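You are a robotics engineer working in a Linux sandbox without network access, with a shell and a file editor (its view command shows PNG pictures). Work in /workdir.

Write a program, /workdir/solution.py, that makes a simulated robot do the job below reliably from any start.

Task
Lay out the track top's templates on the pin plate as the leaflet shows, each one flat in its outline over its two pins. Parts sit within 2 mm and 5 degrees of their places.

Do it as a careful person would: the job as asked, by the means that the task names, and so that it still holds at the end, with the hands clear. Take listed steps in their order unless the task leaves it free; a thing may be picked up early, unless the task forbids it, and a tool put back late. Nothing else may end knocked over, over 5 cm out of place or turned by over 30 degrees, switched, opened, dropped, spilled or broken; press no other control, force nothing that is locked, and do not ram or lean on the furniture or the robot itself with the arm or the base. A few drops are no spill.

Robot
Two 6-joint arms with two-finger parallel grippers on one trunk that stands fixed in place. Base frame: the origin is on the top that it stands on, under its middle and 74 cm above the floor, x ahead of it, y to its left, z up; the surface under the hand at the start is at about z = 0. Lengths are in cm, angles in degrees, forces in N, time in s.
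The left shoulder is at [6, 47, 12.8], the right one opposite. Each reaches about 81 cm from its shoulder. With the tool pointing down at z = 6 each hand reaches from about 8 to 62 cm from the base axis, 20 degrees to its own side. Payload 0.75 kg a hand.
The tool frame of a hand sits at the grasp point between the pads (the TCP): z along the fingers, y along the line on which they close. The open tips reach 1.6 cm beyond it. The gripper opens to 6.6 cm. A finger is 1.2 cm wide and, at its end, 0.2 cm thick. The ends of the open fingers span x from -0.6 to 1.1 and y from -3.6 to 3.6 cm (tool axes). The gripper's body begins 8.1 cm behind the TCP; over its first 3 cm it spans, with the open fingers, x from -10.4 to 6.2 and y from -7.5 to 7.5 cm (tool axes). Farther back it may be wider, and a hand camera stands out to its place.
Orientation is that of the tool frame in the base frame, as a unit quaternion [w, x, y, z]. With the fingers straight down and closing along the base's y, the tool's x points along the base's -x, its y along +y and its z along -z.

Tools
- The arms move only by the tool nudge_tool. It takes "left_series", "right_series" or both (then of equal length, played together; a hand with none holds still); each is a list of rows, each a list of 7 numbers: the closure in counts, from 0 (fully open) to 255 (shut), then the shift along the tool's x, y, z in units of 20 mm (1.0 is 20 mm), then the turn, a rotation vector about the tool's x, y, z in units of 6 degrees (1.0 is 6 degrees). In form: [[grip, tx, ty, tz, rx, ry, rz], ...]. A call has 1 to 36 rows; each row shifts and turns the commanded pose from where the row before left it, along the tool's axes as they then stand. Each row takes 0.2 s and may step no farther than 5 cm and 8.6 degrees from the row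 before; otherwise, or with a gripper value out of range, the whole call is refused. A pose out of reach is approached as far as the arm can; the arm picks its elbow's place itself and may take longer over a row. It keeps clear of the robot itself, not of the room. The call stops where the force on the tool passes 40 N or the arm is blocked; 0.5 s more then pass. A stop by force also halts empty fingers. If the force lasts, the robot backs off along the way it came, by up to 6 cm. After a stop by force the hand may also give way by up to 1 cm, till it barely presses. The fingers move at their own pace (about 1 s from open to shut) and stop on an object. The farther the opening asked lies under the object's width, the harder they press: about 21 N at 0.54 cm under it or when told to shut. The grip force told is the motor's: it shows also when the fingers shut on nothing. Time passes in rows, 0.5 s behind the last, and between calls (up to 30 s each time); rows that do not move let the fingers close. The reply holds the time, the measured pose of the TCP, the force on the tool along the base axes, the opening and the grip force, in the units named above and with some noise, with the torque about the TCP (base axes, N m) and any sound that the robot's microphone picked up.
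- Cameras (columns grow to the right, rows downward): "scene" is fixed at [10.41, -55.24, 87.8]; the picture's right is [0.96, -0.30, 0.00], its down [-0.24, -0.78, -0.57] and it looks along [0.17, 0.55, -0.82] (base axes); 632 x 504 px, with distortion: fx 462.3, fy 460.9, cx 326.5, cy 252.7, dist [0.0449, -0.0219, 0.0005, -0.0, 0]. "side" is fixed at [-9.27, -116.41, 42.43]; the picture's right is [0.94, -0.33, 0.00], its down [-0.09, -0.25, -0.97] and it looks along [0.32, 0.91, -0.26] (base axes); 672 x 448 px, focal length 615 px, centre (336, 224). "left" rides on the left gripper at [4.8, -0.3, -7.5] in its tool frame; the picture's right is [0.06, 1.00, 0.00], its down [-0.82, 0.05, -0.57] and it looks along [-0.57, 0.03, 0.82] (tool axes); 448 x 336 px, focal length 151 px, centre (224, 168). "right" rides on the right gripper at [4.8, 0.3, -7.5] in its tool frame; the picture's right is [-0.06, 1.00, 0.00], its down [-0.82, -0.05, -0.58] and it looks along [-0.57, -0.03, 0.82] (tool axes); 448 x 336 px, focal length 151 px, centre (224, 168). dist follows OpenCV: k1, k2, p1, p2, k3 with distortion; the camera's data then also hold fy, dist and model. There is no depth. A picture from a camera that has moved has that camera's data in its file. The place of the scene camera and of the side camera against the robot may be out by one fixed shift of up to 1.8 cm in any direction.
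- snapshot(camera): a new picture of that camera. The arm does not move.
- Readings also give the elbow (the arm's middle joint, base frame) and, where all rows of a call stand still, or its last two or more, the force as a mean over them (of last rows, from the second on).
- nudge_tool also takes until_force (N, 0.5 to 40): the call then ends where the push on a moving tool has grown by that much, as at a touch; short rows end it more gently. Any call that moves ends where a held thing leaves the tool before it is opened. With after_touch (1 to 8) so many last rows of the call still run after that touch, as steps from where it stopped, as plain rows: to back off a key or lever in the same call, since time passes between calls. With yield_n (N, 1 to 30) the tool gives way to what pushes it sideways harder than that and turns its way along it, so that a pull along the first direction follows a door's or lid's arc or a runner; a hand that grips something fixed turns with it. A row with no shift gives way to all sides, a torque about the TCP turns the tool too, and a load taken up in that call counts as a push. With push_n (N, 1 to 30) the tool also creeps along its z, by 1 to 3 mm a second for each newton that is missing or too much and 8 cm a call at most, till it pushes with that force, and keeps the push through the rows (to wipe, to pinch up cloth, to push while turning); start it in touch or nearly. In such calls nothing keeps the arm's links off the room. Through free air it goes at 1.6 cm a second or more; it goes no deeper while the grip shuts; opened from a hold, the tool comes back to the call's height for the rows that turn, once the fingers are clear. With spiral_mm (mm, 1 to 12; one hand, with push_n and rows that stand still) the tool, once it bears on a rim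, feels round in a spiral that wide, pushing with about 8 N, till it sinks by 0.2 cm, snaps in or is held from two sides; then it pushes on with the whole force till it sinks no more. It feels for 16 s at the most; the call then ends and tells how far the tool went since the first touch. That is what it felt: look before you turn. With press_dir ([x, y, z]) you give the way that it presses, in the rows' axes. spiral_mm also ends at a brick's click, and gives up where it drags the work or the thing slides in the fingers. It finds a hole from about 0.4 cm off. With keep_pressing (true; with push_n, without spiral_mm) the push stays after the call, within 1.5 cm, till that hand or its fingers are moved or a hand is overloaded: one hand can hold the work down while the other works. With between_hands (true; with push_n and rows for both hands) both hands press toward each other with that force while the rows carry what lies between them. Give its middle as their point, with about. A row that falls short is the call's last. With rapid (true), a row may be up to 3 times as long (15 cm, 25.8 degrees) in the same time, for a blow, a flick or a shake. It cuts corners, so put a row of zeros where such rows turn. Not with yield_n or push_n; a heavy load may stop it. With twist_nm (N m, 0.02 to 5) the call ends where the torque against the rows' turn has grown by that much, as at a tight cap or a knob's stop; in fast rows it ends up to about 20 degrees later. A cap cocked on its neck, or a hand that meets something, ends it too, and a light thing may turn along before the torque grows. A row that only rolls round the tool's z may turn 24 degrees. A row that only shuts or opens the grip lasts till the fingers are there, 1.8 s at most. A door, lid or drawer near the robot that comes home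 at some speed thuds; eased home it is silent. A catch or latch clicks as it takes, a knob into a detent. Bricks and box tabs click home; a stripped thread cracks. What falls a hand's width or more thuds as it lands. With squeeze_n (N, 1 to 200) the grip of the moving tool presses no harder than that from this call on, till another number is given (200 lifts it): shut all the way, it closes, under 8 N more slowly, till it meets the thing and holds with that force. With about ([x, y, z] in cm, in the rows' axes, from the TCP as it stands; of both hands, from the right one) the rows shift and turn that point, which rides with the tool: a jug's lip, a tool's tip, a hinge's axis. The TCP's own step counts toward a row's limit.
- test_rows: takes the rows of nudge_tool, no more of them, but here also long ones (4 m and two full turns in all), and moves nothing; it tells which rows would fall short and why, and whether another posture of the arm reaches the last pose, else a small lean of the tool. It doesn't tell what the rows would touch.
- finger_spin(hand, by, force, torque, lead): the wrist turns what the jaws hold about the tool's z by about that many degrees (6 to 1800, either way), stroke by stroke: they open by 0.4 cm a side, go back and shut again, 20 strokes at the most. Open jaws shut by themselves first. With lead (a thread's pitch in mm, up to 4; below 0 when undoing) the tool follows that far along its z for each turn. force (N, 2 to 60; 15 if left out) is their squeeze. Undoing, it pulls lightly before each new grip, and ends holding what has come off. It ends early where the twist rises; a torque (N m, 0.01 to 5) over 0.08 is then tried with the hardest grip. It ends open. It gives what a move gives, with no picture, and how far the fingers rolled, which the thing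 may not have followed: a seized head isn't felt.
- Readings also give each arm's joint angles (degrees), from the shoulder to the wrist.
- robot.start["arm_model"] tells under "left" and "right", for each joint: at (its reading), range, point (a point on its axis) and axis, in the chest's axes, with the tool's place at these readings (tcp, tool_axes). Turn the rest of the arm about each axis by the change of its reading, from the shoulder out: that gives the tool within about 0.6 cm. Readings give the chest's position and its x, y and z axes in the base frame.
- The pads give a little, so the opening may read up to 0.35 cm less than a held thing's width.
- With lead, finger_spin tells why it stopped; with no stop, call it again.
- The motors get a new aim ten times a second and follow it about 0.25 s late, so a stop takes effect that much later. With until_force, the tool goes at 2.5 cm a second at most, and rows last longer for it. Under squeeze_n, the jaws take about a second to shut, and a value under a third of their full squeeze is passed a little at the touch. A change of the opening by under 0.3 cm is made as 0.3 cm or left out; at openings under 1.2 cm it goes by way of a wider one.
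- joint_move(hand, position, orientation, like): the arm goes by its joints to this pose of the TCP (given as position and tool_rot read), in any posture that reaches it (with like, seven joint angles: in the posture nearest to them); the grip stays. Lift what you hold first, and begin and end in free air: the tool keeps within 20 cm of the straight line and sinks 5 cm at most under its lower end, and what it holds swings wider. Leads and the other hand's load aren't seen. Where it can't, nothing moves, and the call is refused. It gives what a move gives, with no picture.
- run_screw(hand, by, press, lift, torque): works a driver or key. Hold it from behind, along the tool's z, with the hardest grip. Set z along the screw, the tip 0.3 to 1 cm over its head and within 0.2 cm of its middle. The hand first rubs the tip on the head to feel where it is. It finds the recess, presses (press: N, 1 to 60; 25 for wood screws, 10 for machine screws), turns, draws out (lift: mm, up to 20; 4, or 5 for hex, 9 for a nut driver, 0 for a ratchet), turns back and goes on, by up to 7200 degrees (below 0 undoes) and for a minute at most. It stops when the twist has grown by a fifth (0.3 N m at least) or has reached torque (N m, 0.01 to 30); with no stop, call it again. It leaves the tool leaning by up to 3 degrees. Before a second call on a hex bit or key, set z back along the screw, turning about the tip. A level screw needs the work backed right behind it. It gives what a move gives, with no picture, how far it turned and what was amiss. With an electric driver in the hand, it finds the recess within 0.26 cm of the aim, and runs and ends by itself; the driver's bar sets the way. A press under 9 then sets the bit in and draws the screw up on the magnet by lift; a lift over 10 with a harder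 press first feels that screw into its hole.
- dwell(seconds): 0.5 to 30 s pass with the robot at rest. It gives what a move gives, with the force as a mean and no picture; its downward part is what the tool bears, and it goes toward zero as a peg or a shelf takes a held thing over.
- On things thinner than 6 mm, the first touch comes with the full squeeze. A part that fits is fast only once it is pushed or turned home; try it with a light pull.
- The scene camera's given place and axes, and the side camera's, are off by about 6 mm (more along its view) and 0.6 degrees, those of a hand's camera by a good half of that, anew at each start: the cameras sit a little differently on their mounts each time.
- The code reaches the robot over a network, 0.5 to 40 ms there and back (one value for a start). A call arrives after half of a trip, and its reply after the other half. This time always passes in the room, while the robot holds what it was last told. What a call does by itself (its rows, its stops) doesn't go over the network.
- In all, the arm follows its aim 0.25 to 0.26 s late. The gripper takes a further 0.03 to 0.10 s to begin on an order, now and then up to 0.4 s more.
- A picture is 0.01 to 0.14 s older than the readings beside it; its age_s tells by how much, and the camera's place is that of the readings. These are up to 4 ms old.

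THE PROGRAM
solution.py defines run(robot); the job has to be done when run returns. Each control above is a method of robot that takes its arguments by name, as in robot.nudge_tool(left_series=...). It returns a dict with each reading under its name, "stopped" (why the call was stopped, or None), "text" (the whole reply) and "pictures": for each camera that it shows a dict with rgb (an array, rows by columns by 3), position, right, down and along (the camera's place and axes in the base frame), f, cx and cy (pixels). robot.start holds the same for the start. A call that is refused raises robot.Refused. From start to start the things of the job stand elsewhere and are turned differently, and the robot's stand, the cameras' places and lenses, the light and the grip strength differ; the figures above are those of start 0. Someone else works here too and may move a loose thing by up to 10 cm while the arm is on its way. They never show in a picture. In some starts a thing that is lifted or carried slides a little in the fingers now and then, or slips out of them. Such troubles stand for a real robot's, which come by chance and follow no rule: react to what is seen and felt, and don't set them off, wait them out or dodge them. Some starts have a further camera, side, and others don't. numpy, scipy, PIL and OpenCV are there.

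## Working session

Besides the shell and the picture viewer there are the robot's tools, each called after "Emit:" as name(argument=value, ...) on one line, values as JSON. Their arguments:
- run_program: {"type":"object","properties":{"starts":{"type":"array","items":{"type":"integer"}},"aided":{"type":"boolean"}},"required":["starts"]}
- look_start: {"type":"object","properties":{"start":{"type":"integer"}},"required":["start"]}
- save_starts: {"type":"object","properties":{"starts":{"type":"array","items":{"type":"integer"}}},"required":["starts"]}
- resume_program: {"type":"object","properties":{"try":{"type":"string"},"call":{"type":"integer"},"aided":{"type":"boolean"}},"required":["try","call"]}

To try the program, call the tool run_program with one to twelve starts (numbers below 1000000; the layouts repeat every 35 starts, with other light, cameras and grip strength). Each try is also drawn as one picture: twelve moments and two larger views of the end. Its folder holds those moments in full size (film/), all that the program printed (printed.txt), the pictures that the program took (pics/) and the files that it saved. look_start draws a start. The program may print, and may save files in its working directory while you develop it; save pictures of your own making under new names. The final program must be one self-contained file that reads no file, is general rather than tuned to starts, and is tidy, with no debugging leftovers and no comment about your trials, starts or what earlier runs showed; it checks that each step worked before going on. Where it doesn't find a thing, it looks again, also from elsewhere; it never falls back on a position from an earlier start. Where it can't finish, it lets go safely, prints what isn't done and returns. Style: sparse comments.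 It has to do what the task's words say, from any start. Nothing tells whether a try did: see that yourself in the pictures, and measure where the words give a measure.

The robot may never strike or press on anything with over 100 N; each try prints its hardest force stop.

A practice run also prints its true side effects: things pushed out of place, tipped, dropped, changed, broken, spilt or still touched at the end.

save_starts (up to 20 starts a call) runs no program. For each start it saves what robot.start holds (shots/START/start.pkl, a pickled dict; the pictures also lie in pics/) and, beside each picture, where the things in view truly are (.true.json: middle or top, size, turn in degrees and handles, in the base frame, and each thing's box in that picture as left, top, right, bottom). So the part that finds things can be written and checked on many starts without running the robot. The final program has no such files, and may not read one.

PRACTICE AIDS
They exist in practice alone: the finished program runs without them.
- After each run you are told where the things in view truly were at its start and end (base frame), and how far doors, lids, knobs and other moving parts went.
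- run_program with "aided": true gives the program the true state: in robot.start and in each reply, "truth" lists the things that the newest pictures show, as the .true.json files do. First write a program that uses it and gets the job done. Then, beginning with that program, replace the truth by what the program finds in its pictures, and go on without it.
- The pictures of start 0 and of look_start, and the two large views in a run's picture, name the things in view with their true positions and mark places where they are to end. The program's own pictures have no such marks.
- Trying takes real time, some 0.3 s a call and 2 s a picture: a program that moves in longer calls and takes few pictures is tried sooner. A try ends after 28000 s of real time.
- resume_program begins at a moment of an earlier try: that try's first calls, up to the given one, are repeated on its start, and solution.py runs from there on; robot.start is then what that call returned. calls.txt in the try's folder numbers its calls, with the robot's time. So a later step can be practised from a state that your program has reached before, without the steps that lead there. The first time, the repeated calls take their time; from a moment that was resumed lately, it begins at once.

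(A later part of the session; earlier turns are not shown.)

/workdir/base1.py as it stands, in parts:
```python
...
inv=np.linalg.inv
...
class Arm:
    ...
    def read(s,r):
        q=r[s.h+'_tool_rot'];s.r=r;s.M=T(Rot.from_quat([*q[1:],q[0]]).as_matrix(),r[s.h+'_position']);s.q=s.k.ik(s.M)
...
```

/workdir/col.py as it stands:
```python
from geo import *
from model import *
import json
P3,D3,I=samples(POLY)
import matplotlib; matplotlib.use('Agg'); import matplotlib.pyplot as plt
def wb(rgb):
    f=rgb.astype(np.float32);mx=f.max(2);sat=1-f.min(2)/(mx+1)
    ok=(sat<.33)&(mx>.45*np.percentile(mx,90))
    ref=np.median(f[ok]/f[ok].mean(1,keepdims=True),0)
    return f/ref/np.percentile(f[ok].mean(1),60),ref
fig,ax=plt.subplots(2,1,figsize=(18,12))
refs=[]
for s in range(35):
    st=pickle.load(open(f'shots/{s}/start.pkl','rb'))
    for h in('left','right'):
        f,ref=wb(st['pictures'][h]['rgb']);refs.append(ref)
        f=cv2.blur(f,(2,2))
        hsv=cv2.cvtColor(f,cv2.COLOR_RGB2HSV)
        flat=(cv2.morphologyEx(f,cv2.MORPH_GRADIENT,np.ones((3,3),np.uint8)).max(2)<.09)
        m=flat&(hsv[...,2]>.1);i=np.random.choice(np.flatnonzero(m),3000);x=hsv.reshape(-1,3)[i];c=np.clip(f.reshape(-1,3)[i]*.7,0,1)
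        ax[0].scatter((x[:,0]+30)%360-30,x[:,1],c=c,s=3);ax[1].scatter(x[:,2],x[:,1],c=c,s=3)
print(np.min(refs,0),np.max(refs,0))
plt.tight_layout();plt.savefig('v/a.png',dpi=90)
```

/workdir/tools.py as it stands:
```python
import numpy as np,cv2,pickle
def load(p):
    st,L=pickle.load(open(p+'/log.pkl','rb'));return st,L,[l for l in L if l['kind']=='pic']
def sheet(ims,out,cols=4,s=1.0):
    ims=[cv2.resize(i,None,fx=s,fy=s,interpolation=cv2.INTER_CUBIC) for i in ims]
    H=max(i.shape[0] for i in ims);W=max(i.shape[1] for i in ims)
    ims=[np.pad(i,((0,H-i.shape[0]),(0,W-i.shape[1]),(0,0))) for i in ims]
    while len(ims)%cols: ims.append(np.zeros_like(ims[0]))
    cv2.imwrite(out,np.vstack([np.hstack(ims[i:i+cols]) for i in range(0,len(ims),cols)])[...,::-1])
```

View /workdir/v/a.png

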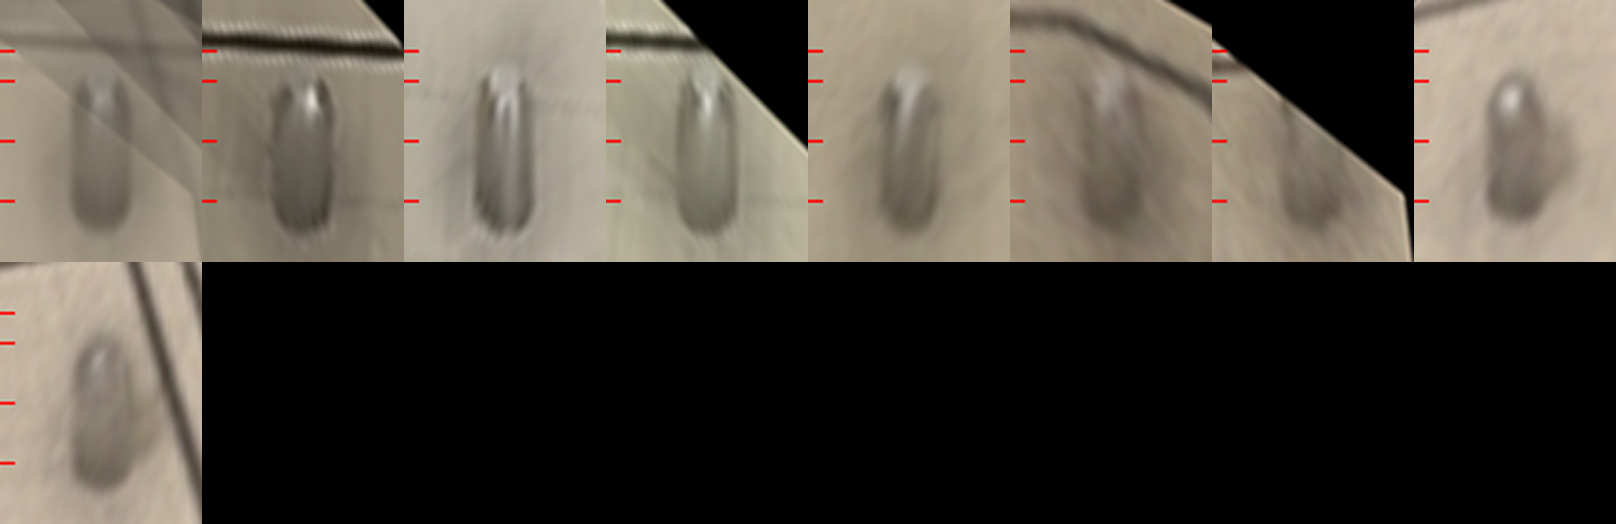

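```bash
cd /workdir; python3 - <<'E'
s=open('col.py').read()
s=s.replace("import matplotlib; matplotlib.use('Agg'); import matplotlib.pyplot as plt\n","").replace("fig,ax=plt.subplots(2,1,figsize=(18,12))","im=np.full((1000,1800,3),255,np.uint8)")
s=s.replace("ax[0].scatter((x[:,0]+30)%360-30,x[:,1],c=c,s=3);ax[1].scatter(x[:,2],x[:,1],c=c,s=3)","""
        for xx,cc in zip(x,c):
            cc=(cc[::-1]*255).tolist();cv2.circle(im,(int((xx[0]+30)%360*5),int(499-xx[1]*499)),1,cc,-1);cv2.circle(im,(int(xx[2]*1000),int(999-xx[1]*499)),1,cc,-1)""")
s=s.replace("plt.tight_layout();plt.savefig('v/a.png',dpi=90)","""
for h in range(-30,330,10): cv2.putText(im,str(h),((h+30)*5,12),0,.4,(0,0,0));im[:500,(h+30)*5]=200
for k in range(20): im[k*50]=200;cv2.putText(im,'%.1f'%(1-k%10/10),(1770,k*50+24),0,.4,(0,0,0));im[500:,k*90*0+min(k,17)*100]=200
cv2.imwrite('v/a.png',im)""")
open('col.py','w').write(s)
E
python3 col.py
```

```text
[0.98913044 0.98734176 0.86285716] [1.1344538 1.0461539 0.9850746]
```

View /workdir/v/a.png

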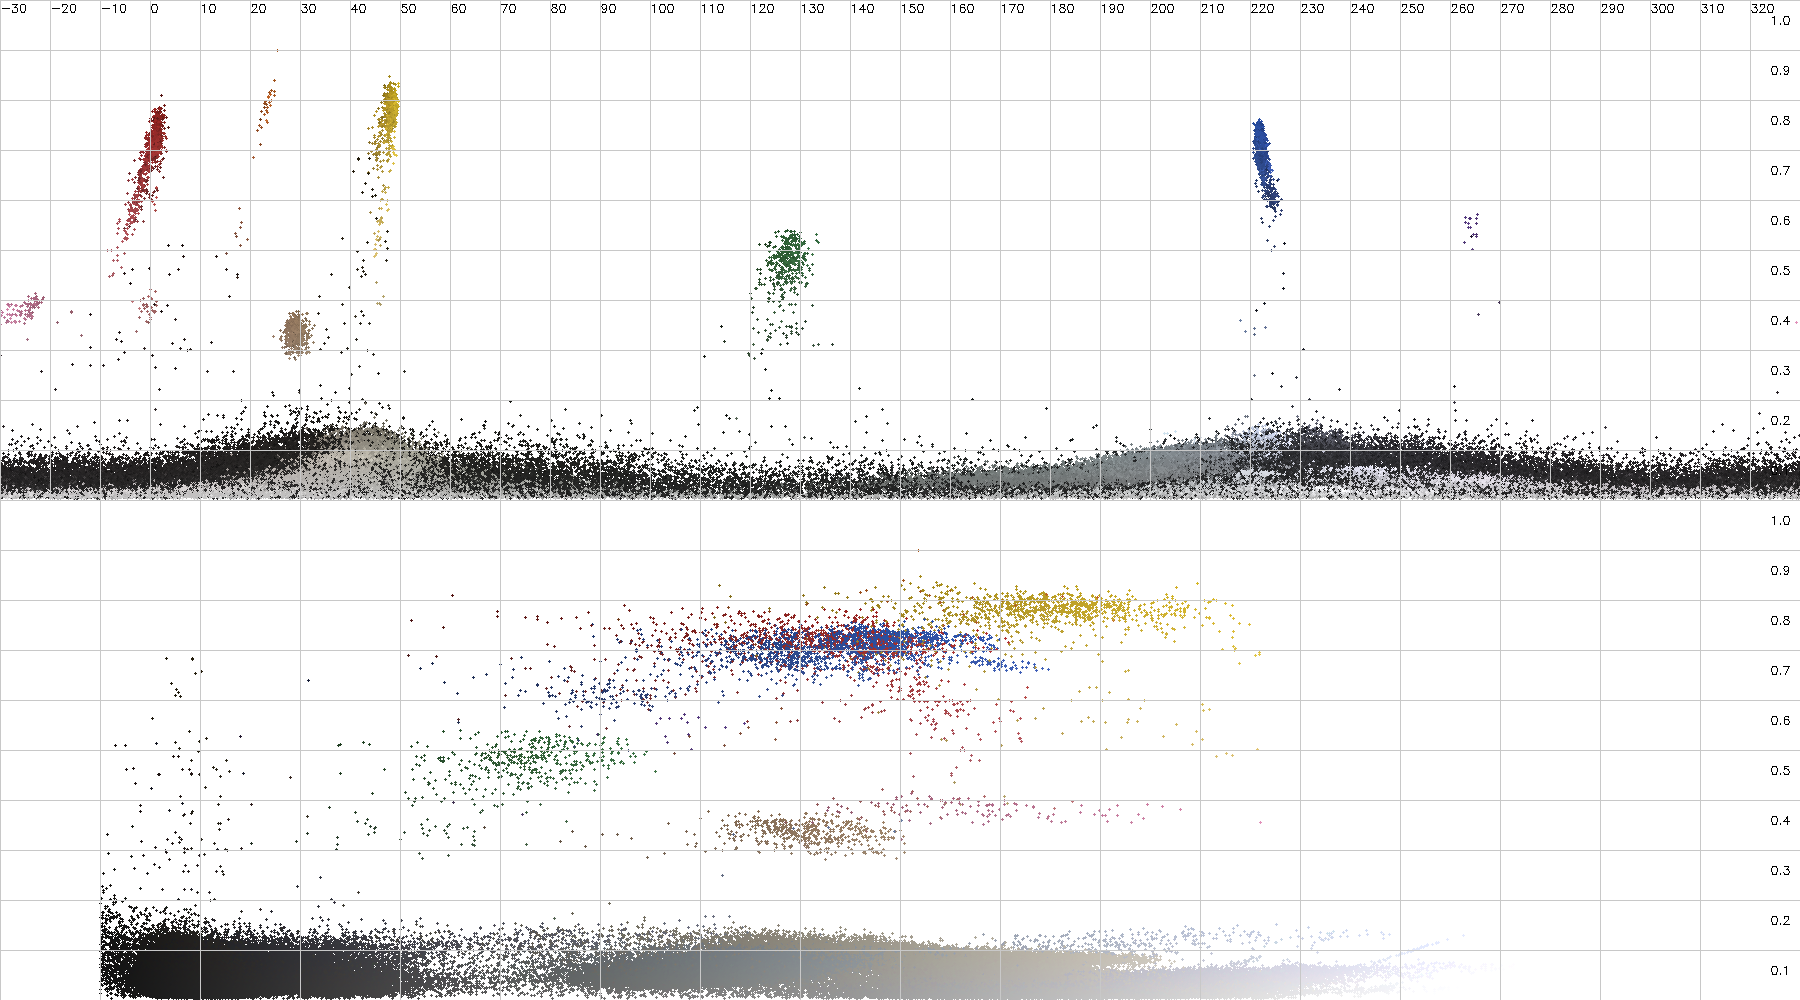

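```bash
mkdir -p /workdir/src; cd /workdir; cat > src/a_model.py <<'E'
"""Lays the track top's templates on the pin plate, in the leaflet's order.

The hand cameras do all measuring. Each arm is first calibrated on the plate's printed outlines, so
the working frame is the plate's: origin under its middle on the table, axes along its edges. Units: cm.
"""
from collections import namedtuple
from itertools import product

import cv2
import numpy as np
from numpy.linalg import inv, norm
from scipy.optimize import least_squares
from scipy.spatial.transform import Rotation

BOARD_Z, PLATE_Z, PIN_HEIGHT = 0.9, 2.1, 0.8
PLATE_HALF = np.array([10.0, 15.2])
BOARD_LOW, BOARD_HIGH = np.array([-10.8, -39.0]), np.array([21.2, 39.0])
THICK, HEIGHT, HOLE_RADIUS, HANDLE_WIDTH = 0.3, 2.0, 0.23, 1.2

Kind = namedtuple("Kind", "colour outline holes handle")
Slot = namedtuple("Slot", "name kind step x y yaw")


def mirrored(points):
    return [(x, -y) for x, y in points[::-1]]


def symmetric(half):
    return half + mirrored([p for p in half if p[1]])


FRONT = [(-4.8, -2), (1.4, -2), (1.9, -1.4), (3, -1.2), (4.2, -1.3), (4.8, .5), (3.9, .8), (3.5, 1.4), (3.4, 2),
         (-4.8, 2)]
BACK = symmetric([(-4.8, -3.8), (1.4, -3.8), (2, -3.2), (3, -3), (4.2, -3.1), (4.8, -1.3), (4.4, -.7)])
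SLEEVE = symmetric([(-4.2, -1.7), (2.6, -3), (3.1, -2), (3.9, -1.1), (4.2, 0)])
HOOD = [(-2.6, -2.2), (2.9, -2.2), (2.9, .4), (2.4, 1.7), (1.3, 2.4), (-.4, 2.4), (-2.2, 2), (-2.8, -.5)]
POCKET = symmetric([(-2, -1), (-1.2, -1.7), (2, -1.7)])
COLLAR = [(-3.8, -1.1), (3.8, -1.1), (3.8, .2), (3.1, .9), (1.5, 1.2), (-1.5, 1.2), (-3.1, .9), (-3.8, .2)]
HEM = symmetric([(-5.5, -1.1), (5.5, -1.1)])

# A template's frame: origin on its underside, x through both holes and along the handle.
KINDS = {
    "back": Kind("blue", BACK, (-3.8, 3.4), (-1.2, 1.2)),
    "left front": Kind("red", FRONT, (-3.3, 2.2), (-1.2, 1.2)),
    "right front": Kind("red", mirrored(FRONT), (-3.6, 2.6), (-1.2, 1.2)),
    "sleeve": Kind("yellow", SLEEVE, (-3.2, 3.2), (-1.2, 1.2)),
    "left hood": Kind("green", HOOD, (-1.7, 1.8), (-1.1, 1.1)),
    "right hood": Kind("green", mirrored(HOOD), (-1.9, 2.1), (-1.1, 1.1)),
    "pocket": Kind("orange", POCKET, (-1.4, 1.4), (-.8, .8)),
    "collar": Kind("purple", COLLAR, (-2.8, 2.8), (-1.2, 1.2)),
    "hem band": Kind("pink", HEM, (-4.4, 4.4), (-1.2, 1.2)),
}
SLOTS = [
    Slot("back", "back", 2, 3.8, 6.1, 0),
    Slot("right front", "right front", 2, 3.8, 12.2, 0),
    Slot("left front", "left front", 2, 3.8, 0, 0),
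    Slot("inner sleeve", "sleeve", 3, 3.8, -5.3, 0),
    Slot("outer sleeve", "sleeve", 3, 3.8, -10.6, 180),
    Slot("left hood", "left hood", 4, -4.6, 6.7, 0),
    Slot("right hood", "right hood", 4, -4.6, 11.8, 0),
    Slot("first pocket", "pocket", 4, -3.4, 2, 0),
    Slot("second pocket", "pocket", 4, -3.4, -2, 0),
    Slot("hem band", "hem band", 5, -7, -1.7, 90),
    Slot("collar", "collar", 5, -3, -9.2, 90),
]
# Lowest hue, highest hue and least saturation, after white balance.
COLOURS = {"red": (-13, 10, .33), "orange": (12, 32, .45), "yellow": (36, 60, .38), "green": (100, 155, .26),
           "blue": (205, 238, .33), "purple": (248, 288, .28), "pink": (-52, -15, .23)}


# ---------------------------------------------------------------- geometry

def rot(vector):
    return cv2.Rodrigues(np.array(vector, float))[0]


def rotvec(matrix):
    return Rotation.from_matrix(matrix[:3, :3]).as_rotvec()


def pose(rotation=np.eye(3), position=(0, 0, 0)):
    result = np.eye(4)
    result[:3, :3], result[:3, 3] = rotation, position
    return result


def shift(x=0.0, y=0.0, z=0.0):
    return pose(position=(x, y, z))


def turn(axis, degrees):
    return pose(rot(np.eye(3)["xyz".index(axis)] * np.radians(degrees)))


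def from_vector(v):
    return pose(rot(v[:3]), v[3:])


def to_vector(m):
    return np.r_[rotvec(m), m[:3, 3]]


def apply(m, points):
    return np.asarray(points) @ m[:3, :3].T + m[:3, 3]


def spread(degrees, lengths):
    """Information matrix of a pose with these standard deviations."""
    sigma = np.r_[np.radians(np.broadcast_to(degrees, 3)), np.broadcast_to(lengths, 3)]
    return np.diag(sigma ** -2.0)


def heading(m):
    return np.degrees(np.arctan2(m[1, 0], m[0, 0]))


def tilt(m):
    return np.degrees(np.arccos(min(1.0, abs(m[2, 2]))))


def at_height(points, z):
    return np.c_[points, np.full(len(points), z)]


def slot_pose(slot):
    return shift(slot.x, slot.y, PLATE_Z) @ turn("z", slot.yaw)


def along_edges(polygon, step, margin=0.15):
    """Points along a closed polygon and the edge's direction at each."""
    points, directions = [], []
    polygon = np.array(polygon, float)
    for a, b in zip(polygon, np.roll(polygon, -1, axis=0)):
        length = norm(b - a)
        count = max(1, int((length - 2 * margin) / step))
        for s in margin + (np.arange(count) + .5) / count * (length - 2 * margin):
            points.append(a + (b - a) * s / length)
            directions.append((b - a) / length)
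    return np.array(points), np.array(directions)


def handle_corners(kind):
    return np.array(list(product(KINDS[kind].handle, (-HANDLE_WIDTH / 2, HANDLE_WIDTH / 2), (THICK, HEIGHT))))


def printed_lines(slots):
    points, directions = [np.zeros((0, 3))], [np.zeros((0, 3))]
    for slot in slots:
        p, d = along_edges(KINDS[slot.kind].outline, .35)
        points.append(apply(slot_pose(slot), at_height(p, 0)))
        directions.append(at_height(d, 0) @ slot_pose(slot)[:3, :3].T)
    return np.vstack(points), np.vstack(directions)


E
cat > src/b_vision.py <<'E'
# ---------------------------------------------------------------- vision

Fit = namedtuple("Fit", "pose info inliers share")


def sample(image, pixels, method=cv2.INTER_LINEAR):
    pixels = np.asarray(pixels, np.float32)
    return cv2.remap(image, pixels[..., 0], pixels[..., 1], method, borderMode=cv2.BORDER_REPLICATE)


class View:
    """One picture of a hand camera, white-balanced and sorted into colours."""

    def __init__(self, picture):
        self.focal = picture["f"]
        self.centre = np.array([picture["cx"], picture["cy"]]) - .5
        u, _, v = np.linalg.svd(np.array([picture["right"], picture["down"], picture["along"]]).T)
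        self.read = pose(u @ v, picture["position"])
        self.camera = None
        raw = picture["rgb"].astype(np.float32)
        self.size = np.array(raw.shape[1::-1])
        top = raw.max(2)
        grey = raw[(raw.min(2) > .67 * top) & (top > .45 * np.percentile(top, 90))]
        white = np.median(grey / grey.mean(1, keepdims=True), 0) * np.percentile(grey.mean(1), 60)
        self.rgb = (raw / white).astype(np.float32)
        hue, saturation, value = cv2.split(cv2.cvtColor(cv2.GaussianBlur(self.rgb, (0, 0), .6), cv2.COLOR_RGB2HSV))
        hue = np.where(hue > 300, hue - 360, hue)
        vivid = saturation * value > .075
        self.masks = {name: ((hue > low) & (hue < high) & (saturation > least) & vivid).astype(np.uint8)
                      for name, (low, high, least) in COLOURS.items()}
        self.coloured = (vivid & (saturation > .26)).astype(np.uint8)
        dark = ((value < .42) & (self.coloured == 0)).astype(np.uint8)
        self.dark = cv2.morphologyEx(dark, cv2.MORPH_OPEN, np.ones((4, 4), np.uint8), borderValue=1)
        self.dark = cv2.morphologyEx(dark, cv2.MORPH_OPEN, np.ones((5, 5), np.uint8))
        light = np.log(self.rgb.mean(2) + .05)
        closed = cv2.morphologyEx(light, cv2.MORPH_CLOSE, np.ones((5, 5), np.uint8))
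        pale = cv2.erode(((closed > -.55) & (self.coloured == 0)).astype(np.uint8), np.ones((3, 3), np.uint8))
        self.lines = (closed - light) * pale
        self.pale = pale

    def project(self, points):
        return points[..., :2] / np.maximum(points[..., 2:], .5) * self.focal + self.centre

    def inside(self, points, border=4):
        pixels = self.project(points)
        return (points[..., 2] > 2) & np.all((pixels > border) & (pixels < self.size - 1 - border), -1)

    def on_plane(self, pixels, z):
        rays = np.c_[(pixels - self.centre) / self.focal, np.ones(len(pixels))] @ self.camera[:3, :3].T
        return self.camera[:3, 3] + rays * (z - self.camera[2, 3]) / np.minimum(rays[:, 2:], -.05)

    def chroma(self, colour):
        """How much of one hue each pixel holds; blind to the shading of grey things."""
        low, high, _ = COLOURS[colour]
        axis = cv2.cvtColor(np.float32([[[(low + high) / 2 % 360, 1, 1]]]), cv2.COLOR_HSV2RGB)[0, 0]
        axis -= axis.mean()
        return self.rgb @ (axis / norm(axis))

    def across(self, image, m, points, directions, reach):
        """Profiles of an image across the projected edges."""
        seen = apply(m, points)
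        pixels = self.project(seen)
        tangent = self.project(seen + .01 * directions @ m[:3, :3].T) - pixels
        tangent /= norm(tangent, axis=1)[:, None] + 1e-12
        normal = np.c_[-tangent[:, 1], tangent[:, 0]]
        offsets = np.arange(-reach, reach + .01, .5)
        grid = pixels[:, None] + normal[:, None] * offsets[None, :, None]
        profiles = sum(sample(image, grid + k * tangent[:, None]) for k in (-.7, 0, .7)) / 3
        return pixels, normal, offsets, profiles.astype(np.float32), self.inside(seen)


def nearest_peak(response, offsets, least):
    """For each row: whether it has a peak, and the place of the one nearest to its middle."""
    middle = response[:, 1:-1]
    peaks = (middle > response[:, :-2]) & (middle >= response[:, 2:]) & (middle > least)
    best = np.argmin(np.where(peaks, abs(offsets[1:-1]), 99), 1)
    rows = np.arange(len(response))
    a, b, c = (response[rows, best + k] for k in range(3))
    return peaks[rows, best], offsets[best + 1] + .25 * (a - c) / np.minimum(a - 2 * b + c, -1e-9)


def line_marks(view, m, lines, reach):
    """Where the printed lines lie in the picture: points, pixels, normals, sigmas and the number sought."""
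    points, directions = lines
    pixels, normal, offsets, profiles, ok = view.across(view.lines, m, points, directions, reach + 1)
    ok &= sample(view.pale, pixels[None], cv2.INTER_NEAREST)[0] > 0
    found, offset = nearest_peak(cv2.GaussianBlur(profiles, (5, 1), 1.0), offsets, .09)
    found &= ok
    return (points[found], (pixels + normal * offset[:, None])[found], normal[found],
            np.full(found.sum(), .25), ok.sum())


def template_edges(kind, eye):
    """Edges of a template's coloured face as seen from the eye; the colour lies on their left."""
    spec = KINDS[kind]
    p, d = along_edges(spec.outline, .22)
    points, directions = at_height(p, THICK), at_height(d, 0)
    to_eye = eye - points
    side = np.maximum(np.sum(to_eye * np.cross(directions, (0, 0, 1)), 1), 0) / norm(to_eye, axis=1)
    points[side > 0, 2] = THICK * .5
    parts = [(points, directions, .25 + 1.5 * side, np.zeros(len(p)))]
    angles = np.arange(8) * np.pi / 4
    ring = at_height(np.c_[np.cos(angles), np.sin(angles)], 0)
    for x in spec.holes:
        parts.append((ring * HOLE_RADIUS + (x, 0, THICK), np.cross(ring, (0, 0, 1)), np.full(8, .25), np.ones(8)))
    corners = handle_corners(kind)
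    rays = corners - eye
    shadow = (eye + rays * (THICK - eye[2]) / np.minimum(rays[:, 2:], -.1))[:, :2].astype(np.float32)
    hull = cv2.convexHull(shadow, clockwise=True, returnPoints=False)[:, 0]
    p, d = along_edges(corners[hull], .25, .2)
    parts.append((p, d, np.full(len(p), .7), np.full(len(p), 2)))
    points, directions, sigma, group = (np.concatenate(column) for column in zip(*parts))
    rays = points - eye
    flat = eye + rays * (THICK - eye[2]) / np.minimum(rays[:, 2:], -.1)
    behind_handle = np.array([cv2.pointPolygonTest(shadow[hull], (x, y), True) > -.15 for x, y, _ in flat])
    outline = np.float32(spec.outline)
    on_face = np.array([cv2.pointPolygonTest(outline, (x, y), True) > .3 for x, y, _ in flat])
    keep = np.where(group == 2, on_face, ~behind_handle)
    return points[keep], directions[keep], sigma[keep], group[keep]


def template_marks(view, m, kind, reach):
    """Where a template's edges lie in the picture, in the form of line_marks."""
    colour = KINDS[kind].colour
    points, directions, sigma, group = template_edges(kind, inv(m)[:3, 3])
    pixels, normal, offsets, profiles, ok = view.across(view.chroma(colour), m, points, directions, reach + 1.5)

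    def probe(mask, offset):
        return sample(mask, (pixels + normal * np.reshape(offset, (-1, 1)))[None], cv2.INTER_NEAREST)[0] > 0

    fall = -np.gradient(cv2.GaussianBlur(profiles, (7, 1), 1.2), axis=1)
    found, offset = nearest_peak(fall[:, 1:-1], offsets[1:-1], np.maximum(.012, .4 * fall.max(1, keepdims=True)))
    rim = group == 0
    ok &= (group == 2) | ~probe(view.dark, -2.5)
    ok &= ~(rim & probe(view.dark, 3))
    beside_colour = rim & (probe(view.coloured, offset + 3) | probe(view.coloured, offset + 4.5))
    ok &= ~(beside_colour & ~probe(view.masks[colour], offset + 3))
    found &= ok & probe(view.masks[colour], offset - 2) & ~beside_colour
    found &= ~(rim & probe(view.dark, offset + 3))
    return points[found], (pixels + normal * offset[:, None])[found], normal[found], sigma[found], ok.sum()


def fit_pose(view, marks, start, pivot, prior, reaches, centre=None):
    """Refines a thing's pose in the camera. The prior and the result's info are about the pivot's axes."""
    m, back = start, inv(pivot)
    centre = start if centre is None else centre
    for reach in reaches:
        points, pixels, normals, sigma, sought = marks(m, reach)
        if len(points) < 6:
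            return Fit(m, np.zeros((6, 6)), 0, 0.0)
        for _ in range(3):
            seen = apply(m, points)
            error = np.sum((pixels - view.project(seen)) * normals, 1)
            slope = np.c_[normals, -np.sum(normals * seen[:, :2], 1) / seen[:, 2]] * view.focal / seen[:, 2:]
            slope = slope @ pivot[:3, :3]
            jacobian = np.c_[np.cross(apply(back, seen), slope), slope]
            weight = sigma ** -2.0 / (1 + (error / np.maximum(.25 * reach, 1.3 * sigma)) ** 2)
            info = jacobian.T @ (jacobian * weight[:, None])
            drift = to_vector(back @ m @ inv(centre) @ pivot)
            step = np.linalg.solve(info + prior, jacobian.T @ (weight * error) - prior @ drift)
            m = pivot @ from_vector(step) @ back @ m
    inliers = int(np.sum(abs(error) < .3 + 1.3 * sigma))
    return Fit(m, info, inliers, inliers / max(sought, 1))


def fit_plate(view, camera, lines, prior, reaches):
    """The fit's pose is the camera's, in the plate's frame."""
    fit = fit_pose(view, lambda m, reach: line_marks(view, m, lines, reach), inv(camera), np.eye(4), prior, reaches)
    return fit._replace(pose=inv(fit.pose))


def search_plate(view, camera, travel):
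    """Finds the plate from a camera pose that is out by several degrees and by up to travel."""
    lines, scale = printed_lines(SLOTS), 3.0
    half = PLATE_HALF + travel
    grid = np.stack(np.meshgrid(*(np.arange(-h, h, 1 / scale) for h in half), [PLATE_Z], indexing="ij"), -1)[:, :, 0]
    model = np.zeros(np.int32(2 * PLATE_HALF * scale), np.float32)
    np.add.at(model, tuple(np.int32(np.round((lines[0][:, :2] + PLATE_HALF) * scale)).T), 1)
    model = cv2.GaussianBlur(model, (0, 0), 1) - cv2.GaussianBlur(model, (0, 0), 3)
    ink = cv2.GaussianBlur(np.minimum(view.lines, .25) * (view.lines > .07), (0, 0), 1.3)
    ink[[0, -1]] = ink[:, [0, -1]] = 0
    guesses = []
    for angles in product((-6, -3, 0, 3, 6), (-6, -3, 0, 3, 6), np.arange(-9, 10, 2.25)):
        guess = pose(rot(np.radians(angles)) @ camera[:3, :3], camera[:3, 3])
        scores = cv2.matchTemplate(sample(ink, view.project(apply(inv(guess), grid))), model, cv2.TM_CCORR)
        offset = np.array(np.unravel_index(scores.argmax(), scores.shape)) / scale - travel
        guesses.append((scores.max(), shift(*-offset) @ guess))
    guesses.sort(key=lambda g: -g[0])
    fits = [fit_plate(view, g, lines, spread(3, 1), (5, 4, 3, 3, 2, 1.5, 1.5)) for _, g in guesses[:6]]
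    return max(fits, key=lambda f: f.inliers)


def fit_template(view, kind, start, prior, reaches=(5, 4, 3, 2, 2), centre=None):
    """The fit's pose is the template's, in the camera's frame."""
    centre = start if centre is None else centre
    return fit_pose(view, lambda m, reach: template_marks(view, m, kind, reach), start,
                    centre @ shift(z=THICK), prior, reaches, centre)


def overlap(view, kind, m):
    """How well a template at this pose covers the blob of its colour: shared over joint area."""
    outline = view.project(apply(m, at_height(KINDS[kind].outline, THICK * .6)))
    low = np.clip(outline.min(0) - 12, 0, view.size - 2).astype(int)
    high = np.clip(outline.max(0) + 12, low + 1, view.size).astype(int)
    window = np.s_[low[1]:high[1], low[0]:high[0]]
    drawn = np.zeros((high - low)[::-1], np.uint8)
    cv2.fillPoly(drawn, [np.int32((outline - low) * 8)], 1, shift=3)
    handle = cv2.convexHull(np.int32((view.project(apply(m, handle_corners(kind))) - low) * 8))
    cv2.fillPoly(drawn, [handle], 0, shift=3)
    mask = view.masks[KINDS[kind].colour][window]
    mask = mask & cv2.dilate(drawn, np.ones((9, 9), np.uint8))
    drawn &= 1 - view.dark[window]
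    return np.sum(drawn & mask) / max(np.sum(drawn | mask), 1), int(np.sum(drawn & mask))


def ground_level(point):
    """Height of what a template lies on at this place."""
    if np.all(abs(point[:2]) < PLATE_HALF):
        return PLATE_Z
    return BOARD_Z if np.all((point[:2] > BOARD_LOW - 1) & (point[:2] < BOARD_HIGH + 1)) else 0.0


def blobs(view, colour):
    """Pixels of each patch of a colour that is large enough to be part of a template."""
    mask = view.masks[colour]
    joined = cv2.morphologyEx(mask, cv2.MORPH_CLOSE, np.ones((3, 3), np.uint8))
    count, labels, stats, _ = cv2.connectedComponentsWithStats(joined)
    return [np.argwhere(labels == i)[:, ::-1].astype(float) for i in range(1, count) if stats[i, 4] >= 25]


def recognise(view, colour, pixels):
    """The kind and the fit of the template that explains a patch best."""
    middle = view.on_plane(pixels.mean(0)[None], BOARD_Z)[0]
    z = ground_level(middle)
    points = view.on_plane(pixels, z + THICK)[:, :2]
    middle = (points.min(0) + points.max(0)) / 2
    scale, half = 4.0, 8.5
    steps = np.arange(-half, half, 1 / scale)
    grid = np.stack(np.meshgrid(steps + middle[0], steps + middle[1], [z + THICK], indexing="ij"), -1)[:, :, 0]
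    mask = view.masks[colour].astype(np.float32)
    evidence = np.where(view.dark > 0, 0, 2 * mask - 1).astype(np.float32)
    evidence[[0, -1]] = evidence[:, [0, -1]] = 0
    evidence = np.pad(sample(evidence, view.project(apply(inv(view.camera), grid))), 8, constant_values=-.5)
    results = []
    for kind in (k for k in KINDS if KINDS[k].colour == colour):
        guesses = []
        for yaw in range(0, 360, 10):
            outline = apply(turn("z", yaw), at_height(KINDS[kind].outline, 0))[:, 1::-1]
            stamp = np.zeros((53, 53), np.uint8)
            cv2.fillPoly(stamp, [np.int32((outline * scale + 26) * 16)], 255, cv2.LINE_AA, 4)
            scores = cv2.matchTemplate(evidence, np.float32(stamp), cv2.TM_CCORR)
            place = middle + (np.array(np.unravel_index(scores.argmax(), scores.shape)) + 18) / scale - half
            guesses.append((scores.max(), yaw, place))
        peaks = [g for i, g in enumerate(guesses) if g[0] >= max(guesses[i - 1][0], guesses[(i + 1) % 36][0])]
        for _, yaw, place in sorted(peaks, key=lambda g: -g[0])[:4]:
            start = inv(view.camera) @ shift(*place, z) @ turn("z", yaw)
            fit = fit_template(view, kind, start, spread((5, 5, 10), (1, 1, .2)), (4, 4, 3, 3, 2, 2))
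            results.append((fit.share * overlap(view, kind, fit.pose)[0], kind, fit))
    results.sort(key=lambda r: -r[0])
    return results


E
cat > src/c_kin.py <<'E'
# ---------------------------------------------------------------- kinematics

JOINTS = (0, 1, 3, 4, 5, 6)
DOWN = pose(np.diag([-1.0, 1, -1]))


class Chain:
    """An arm's kinematics as its readings tell them; the wrist's three axes meet in a point."""

    def __init__(self, model, chest):
        self.axes, self.points, m = [], [], np.eye(4)
        for i in JOINTS:
            axis, point = np.array(model["axis"][i]), np.array(model["point"][i]) + chest
            self.axes.append(np.round(m[:3, :3] @ axis))
            self.points.append(apply(m, point))
            r = rot(-axis / norm(axis) * np.radians(model["at"][i]))
            m = m @ pose(r, point - r @ point)
        self.home = m @ pose(np.array(model["tool_axes"]).T, np.array(model["tcp"]) + chest)
        self.home[:3, :3] = np.round(self.home[:3, :3])
        self.limits = np.array(model["range"])[list(JOINTS)]
        upper = self.points[2] - self.points[1]
        self.upper, self.crank = norm(upper), np.arctan2(upper[0], upper[2])
        self.fore, self.hand = norm(self.points[4] - self.points[2]), norm(self.home[:3, 3] - self.points[4])

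    def forward(self, angles):
        m = np.eye(4)
        for axis, point, angle in zip(self.axes, self.points, np.radians(angles)):
            r = rot(axis * angle)
            m = m @ pose(r, point - r @ point)
        return m @ self.home

    def wrist(self, m):
        return m[:3, 3] - self.hand * m[:3, 2] - self.points[1]

    def inverse(self, m):
        w = self.wrist(m)
        a, b = self.upper, self.fore
        c, azimuth = np.clip(norm(w), 2, a + b - 1e-6), np.arctan2(w[1], w[0])
        shoulder = np.arctan2(norm(w[:2]), w[2]) - np.arccos((a * a + c * c - b * b) / (2 * a * c)) - self.crank
        elbow = np.pi - np.arccos((a * a + b * b - c * c) / (2 * a * b)) + self.crank
        r = (rot((0, 0, azimuth)) @ rot((0, shoulder + elbow, 0))).T @ m[:3, :3] @ self.home[:3, :3].T
        roll, pitch, spin = np.arctan2(r[1, 2], r[0, 2]), np.arccos(np.clip(r[2, 2], -1, 1)), np.arctan2(r[2, 1], -r[2, 0])
        return np.degrees([azimuth * self.axes[0][2], shoulder, elbow, roll * self.axes[3][2], pitch,
                           spin * self.axes[5][2]])


class Calibration:
    """Maps readings to the plate's frame: six joint offsets, the camera's mount and the arm's foot."""

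    SIGMA = np.r_[20, .4, .4, 2.5, 2.5, 3, np.radians([.4] * 3), [.25] * 3, 40, 40, .06]

    def __init__(self, chain, foot):
        self.chain, self.sightings = chain, []
        self.values = np.r_[np.zeros(12), foot]
        self.prior = self.values.copy()

    def correction(self, angles, values):
        return shift(*values[12:]) @ self.chain.forward(angles + values[:6]) @ inv(self.chain.forward(angles))

    def tool(self, read):
        return self.correction(self.chain.inverse(read), self.values) @ read

    def camera(self, read, angles, values=None):
        values = self.values if values is None else values
        return self.correction(angles, values) @ read @ from_vector(values[6:12])

    def angles(self, tool):
        """Joint readings at which the tool truly has this pose."""
        angles = self.chain.inverse(shift(*-self.values[12:]) @ tool) - self.values[:6]
        angles[5] = (angles[5] + 180) % 360 - 180
        return angles

    def learn(self, read, angles, fit):
        covariance = inv(fit.info + spread(10, 10)) + inv(spread(.06, .025))
        self.sightings.append((read, angles, inv(fit.pose), np.linalg.cholesky(inv(covariance)).T))

        def residuals(values):
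            errors = [root @ to_vector(seen @ self.camera(r, q, values)) for r, q, seen, root in self.sightings]
            return np.concatenate(errors + [(values - self.prior) / self.SIGMA])

        self.values = least_squares(residuals, self.values, x_scale=self.SIGMA, max_nfev=8).x


E
cat > lib.py <<'E'
import glob
for f in sorted(glob.glob('/workdir/src/[a-c]_*.py')): exec(compile(open(f).read(),f,'exec'))
import pickle,time
from tools import *
np.set_printoptions(precision=2,suppress=True,linewidth=200)
def draw(view,kind,m,s=4,pad=25,box=None):
    im=np.clip(view.rgb*170,0,255).astype(np.uint8)
    o=view.project(apply(m,at_height(KINDS[kind].outline,THICK)))
    lo=np.clip(o.min(0)-pad,0,view.size-20).astype(int);hi=np.clip(o.max(0)+pad,lo+10,view.size).astype(int)
    im=cv2.resize(im[lo[1]:hi[1],lo[0]:hi[0]],None,fx=s,fy=s,interpolation=cv2.INTER_CUBIC)
    f=lambda p:np.int32(((p-lo+.5)*s-.5)*16)
    cv2.polylines(im,[f(o)],True,(255,255,255),1,cv2.LINE_AA,4)
    c=view.project(apply(m,handle_corners(kind)))
    for idx in([0,2,6,4],[1,3,7,5]): cv2.polylines(im,[f(c[idx])],True,(0,255,255),1,cv2.LINE_AA,4)
    pts,pix,n,sg,_=template_marks(view,m,kind,2)
    for p in pix: cv2.circle(im,tuple(f(p).tolist()),20,(255,0,255) if KINDS[kind].colour not in('red','pink','purple') else (0,255,0),-1,cv2.LINE_AA,4)
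    return im
E
cat > t1.py <<'E'
from lib import *
res=[]
for s in (0,9,5):
    st,L,P=load(f'runs/004_start{s}')
    for h in('left','right'):
        ch=Chain(st['arm_model'][h],np.array([0,0,12.8]));cal=Calibration(ch,[-30,0,0])
        Q=[p for p in P if p['h']==h]
        def ang(p):
            q=p['r'][h+'_tool_rot'];return ch.inverse(pose(Rotation.from_quat([*q[1:],q[0]]).as_matrix(),p['r'][h+'_position']))
        cp=[p for p in Q if p['tag'] in('plate','rand')]
        for i,p in enumerate([cp[k] for k in (4,0,8,9,14,15,6,20,27)]):
            v=View(p['pic']);t=time.time();c0=cal.camera(v.read,ang(p))
            f=search_plate(v,c0,12 if i==0 else 4);t1=time.time()
            d=to_vector(inv(c0)@f.pose)
            if f.inliers>150: cal.learn(v.read,ang(p),f)
            print(s,h,f.inliers,round(f.share,2),np.degrees(d[:3]),d[3:],round(t1-t,2),round(time.time()-t1,2))
        print(cal.values)
        for p in Q:
            if 'template' in p['tag']:
                v=View(p['pic']);v.camera=cal.camera(v.read,ang(p));res.append((s,p['tag'],v,p['truth']))
pickle.dump(res,open('tv.pkl','wb'))
E
python3 t1.py
```

```text
0 left 452 1.0 [2.22 0.24 0.6 ] [ 0.12 -0.24 -0.91] 0.47 0.02
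0 left 347 0.98 [-0.05 -0.06  0.03] [-0.   -0.18 -0.06] 0.26 0.04
0 left 363 1.0 [ 0.03 -0.05 -0.04] [-0.03 -0.04  0.01] 0.27 0.04
0 left 295 1.0 [-0.03  0.15  0.13] [-0.06  0.    0.01] 0.27 0.06
0 left 493 0.97 [-0.15  0.01 -0.02] [-0.01  0.03  0.02] 0.27 0.07
0 left 229 0.91 [-0.02 -0.08  0.02] [ 0.02 -0.01  0.01] 0.26 0.14
0 left 355 0.99 [ 0.02 -0.02 -0.1 ] [-0.01  0.03  0.  ] 0.26 0.09
0 left 353 1.0 [-0.01 -0.03 -0.01] [-0.03 -0.    0.01] 0.25 0.09
0 left 344 1.0 [-0.01  0.03  0.04] [ 0.03  0.01 -0.  ] 0.26 0.13
[ -0.45  -0.35   0.38   1.62   1.54  -0.83  -0.     0.     0.     0.04  -0.02  -0.32 -30.3   -0.37   0.03]
0 right 482 1.0 [ 1.46 -1.26  2.3 ] [-0.89 -0.2  -0.89] 0.47 0.02
0 right 311 1.0 [-0.06 -0.08  0.  ] [-0.23  0.26  0.05] 0.26 0.04
0 right 256 0.97 [0.24 0.67 0.41] [-0.12  0.08  0.06] 0.26 0.04
0 right 302 0.96 [ 0.01  0.01 -0.  ] [-0.01  0.02  0.  ] 0.25 0.04
0 right 290 1.0 [-0.01  0.04 -0.  ] [-0.03 -0.02 -0.01] 0.26 0.07
0 right 253 1.0 [0.14 0.12 0.05] [-0.04  0.03  0.04] 0.25 0.09
0 right 363 0.99 [-0.03  0.01  0.01] [-0.  0.  0.] 0.27 0.07
0 right 185 0.92 [-0.05  0.05  0.03] [-0.01 -0.01 -0.02] 0.27 0.08
0 right 161 0.97 [ 0.02  0.01 -0.02] [-0.01 -0.01 -0.01] 0.26 0.08
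[ -0.3   -0.13   0.16   1.31   1.08   2.23  -0.     0.01   0.01  -0.15   0.2   -0.42 -30.52  -0.72   0.01]
9 left 461 1.0 [ 1.05  0.27 -1.5 ] [-0.36 -0.92 -0.68] 0.37 0.01
9 left 361 0.99 [-0.11 -0.01 -0.05] [0.08 0.14 0.06] 0.21 0.02
9 left 373 1.0 [-0.12 -0.05  0.04] [-0.03 -0.08  0.03] 0.22 0.04
9 left 300 1.0 [ 0.09  0.01 -0.  ] [-0.    0.01 -0.03] 0.23 0.04
9 left 495 0.97 [-0.01  0.02  0.05] [-0.   -0.03 -0.04] 0.24 0.08
9 left 252 0.92 [ 0.03 -0.01  0.02] [ 0.01 -0.01  0.  ] 0.23 0.06
9 left 359 0.99 [-0.06 -0.01  0.01] [ 0.01 -0.03  0.04] 0.23 0.09
9 left 370 1.0 [-0.07  0.    0.01] [ 0.   -0.03  0.  ] 0.23 0.07
9 left 353 1.0 [0.04 0.02 0.01] [-0.02  0.    0.01] 0.22 0.07
[ -0.34   0.1   -0.18   1.07   0.17   1.02  -0.    -0.    -0.     0.1   -0.13  -0.18 -31.02  -0.4    0.  ]
9 right 491 1.0 [ 1.14  1.9  -1.36] [-1.19 -0.57 -0.9 ] 0.39 0.02
9 right 338 1.0 [-0.02  0.04 -0.16] [ 0.16 -0.3  -0.12] 0.24 0.04
9 right 278 0.97 [0.03 0.43 0.25] [-0.28  0.    0.03] 0.23 0.04
9 right 344 0.94 [-0.06  0.11  0.03] [-0.08 -0.01 -0.03] 0.23 0.05
9 right 330 1.0 [ 0.06  0.08 -0.02] [0.   0.01 0.  ] 0.23 0.06
9 right 281 1.0 [0.08 0.12 0.03] [-0.01  0.04  0.01] 0.23 0.07
9 right 350 0.99 [ 0.02 -0.01  0.04] [ 0.04  0.04 -0.04] 0.22 0.08
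9 right 199 0.9 [-0.05  0.03  0.02] [ 0.   -0.    0.02] 0.21 0.08
9 right 178 1.0 [ 0.02  0.03 -0.04] [-0.   -0.01 -0.02] 0.21 0.1
[ -0.29  -0.32   0.17   1.13   0.49  -2.51  -0.     0.01   0.    -0.17  -0.04  -0.28 -30.76  -0.61   0.02]
5 left 461 1.0 [-1.63 -0.91  2.01] [-0.46 -1.18 -0.37] 0.4 0.02
5 left 364 0.99 [-0.12 -0.02 -0.03] [-0.14 -0.23 -0.15] 0.23 0.03
5 left 377 1.0 [-0.04 -0.03  0.02] [-0.   -0.04  0.01] 0.24 0.03
5 left 294 0.98 [ 0.05  0.   -0.07] [0.08 0.03 0.01] 0.23 0.05
5 left 463 0.94 [-0.03  0.02  0.01] [ 0.02  0.02 -0.03] 0.24 0.09
5 left 223 0.88 [0.07 0.03 0.03] [-0.01  0.02  0.01] 0.21 0.07
5 left 359 0.98 [-0.01 -0.03 -0.01] [ 0.02 -0.01 -0.01] 0.21 0.08
5 left 358 1.0 [-0.03 -0.01 -0.01] [-0.01  0.01 -0.02] 0.22 0.07
5 left 333 0.97 [-0.05  0.   -0.  ] [-0.01 -0.02  0.02] 0.23 0.08
[  0.41   0.1    0.01  -1.49  -0.69  -1.71  -0.    -0.     0.     0.07   0.07  -0.12 -31.24  -0.64   0.01]
5 right 471 1.0 [-4.44  1.75 -2.83] [ 0.19 -2.07 -0.37] 0.39 0.02
5 right 326 0.94 [-0.08 -0.07  0.09] [ 0.21 -0.26 -0.17] 0.22 0.03
5 right 238 0.82 [ 0.03 -0.34 -0.26] [-0.04 -0.35 -0.25] 0.23 0.04
5 right 331 0.88 [-0.01  0.04  0.  ] [-0.01  0.05  0.02] 0.23 0.05
5 right 335 0.95 [ 0.05 -0.01  0.01] [-0.02 -0.01 -0.04] 0.24 0.06
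5 right 304 1.0 [ 0.04 -0.02 -0.05] [ 0.02  0.   -0.01] 0.24 0.11
5 right 342 0.93 [ 0.03 -0.04 -0.09] [-0.03 -0.04  0.03] 0.25 0.1
5 right 169 0.78 [-0.09 -0.1  -0.08] [ 0.03  0.02 -0.05] 0.27 0.11
5 right 242 0.99 [-0.04  0.03  0.05] [-0.01 -0.    0.04] 0.25 0.12
[  0.86   0.29   0.07  -3.4   -2.93  -2.35  -0.    -0.01  -0.01   0.18  -0.03  -0.39 -32.05  -0.14   0.01]
```

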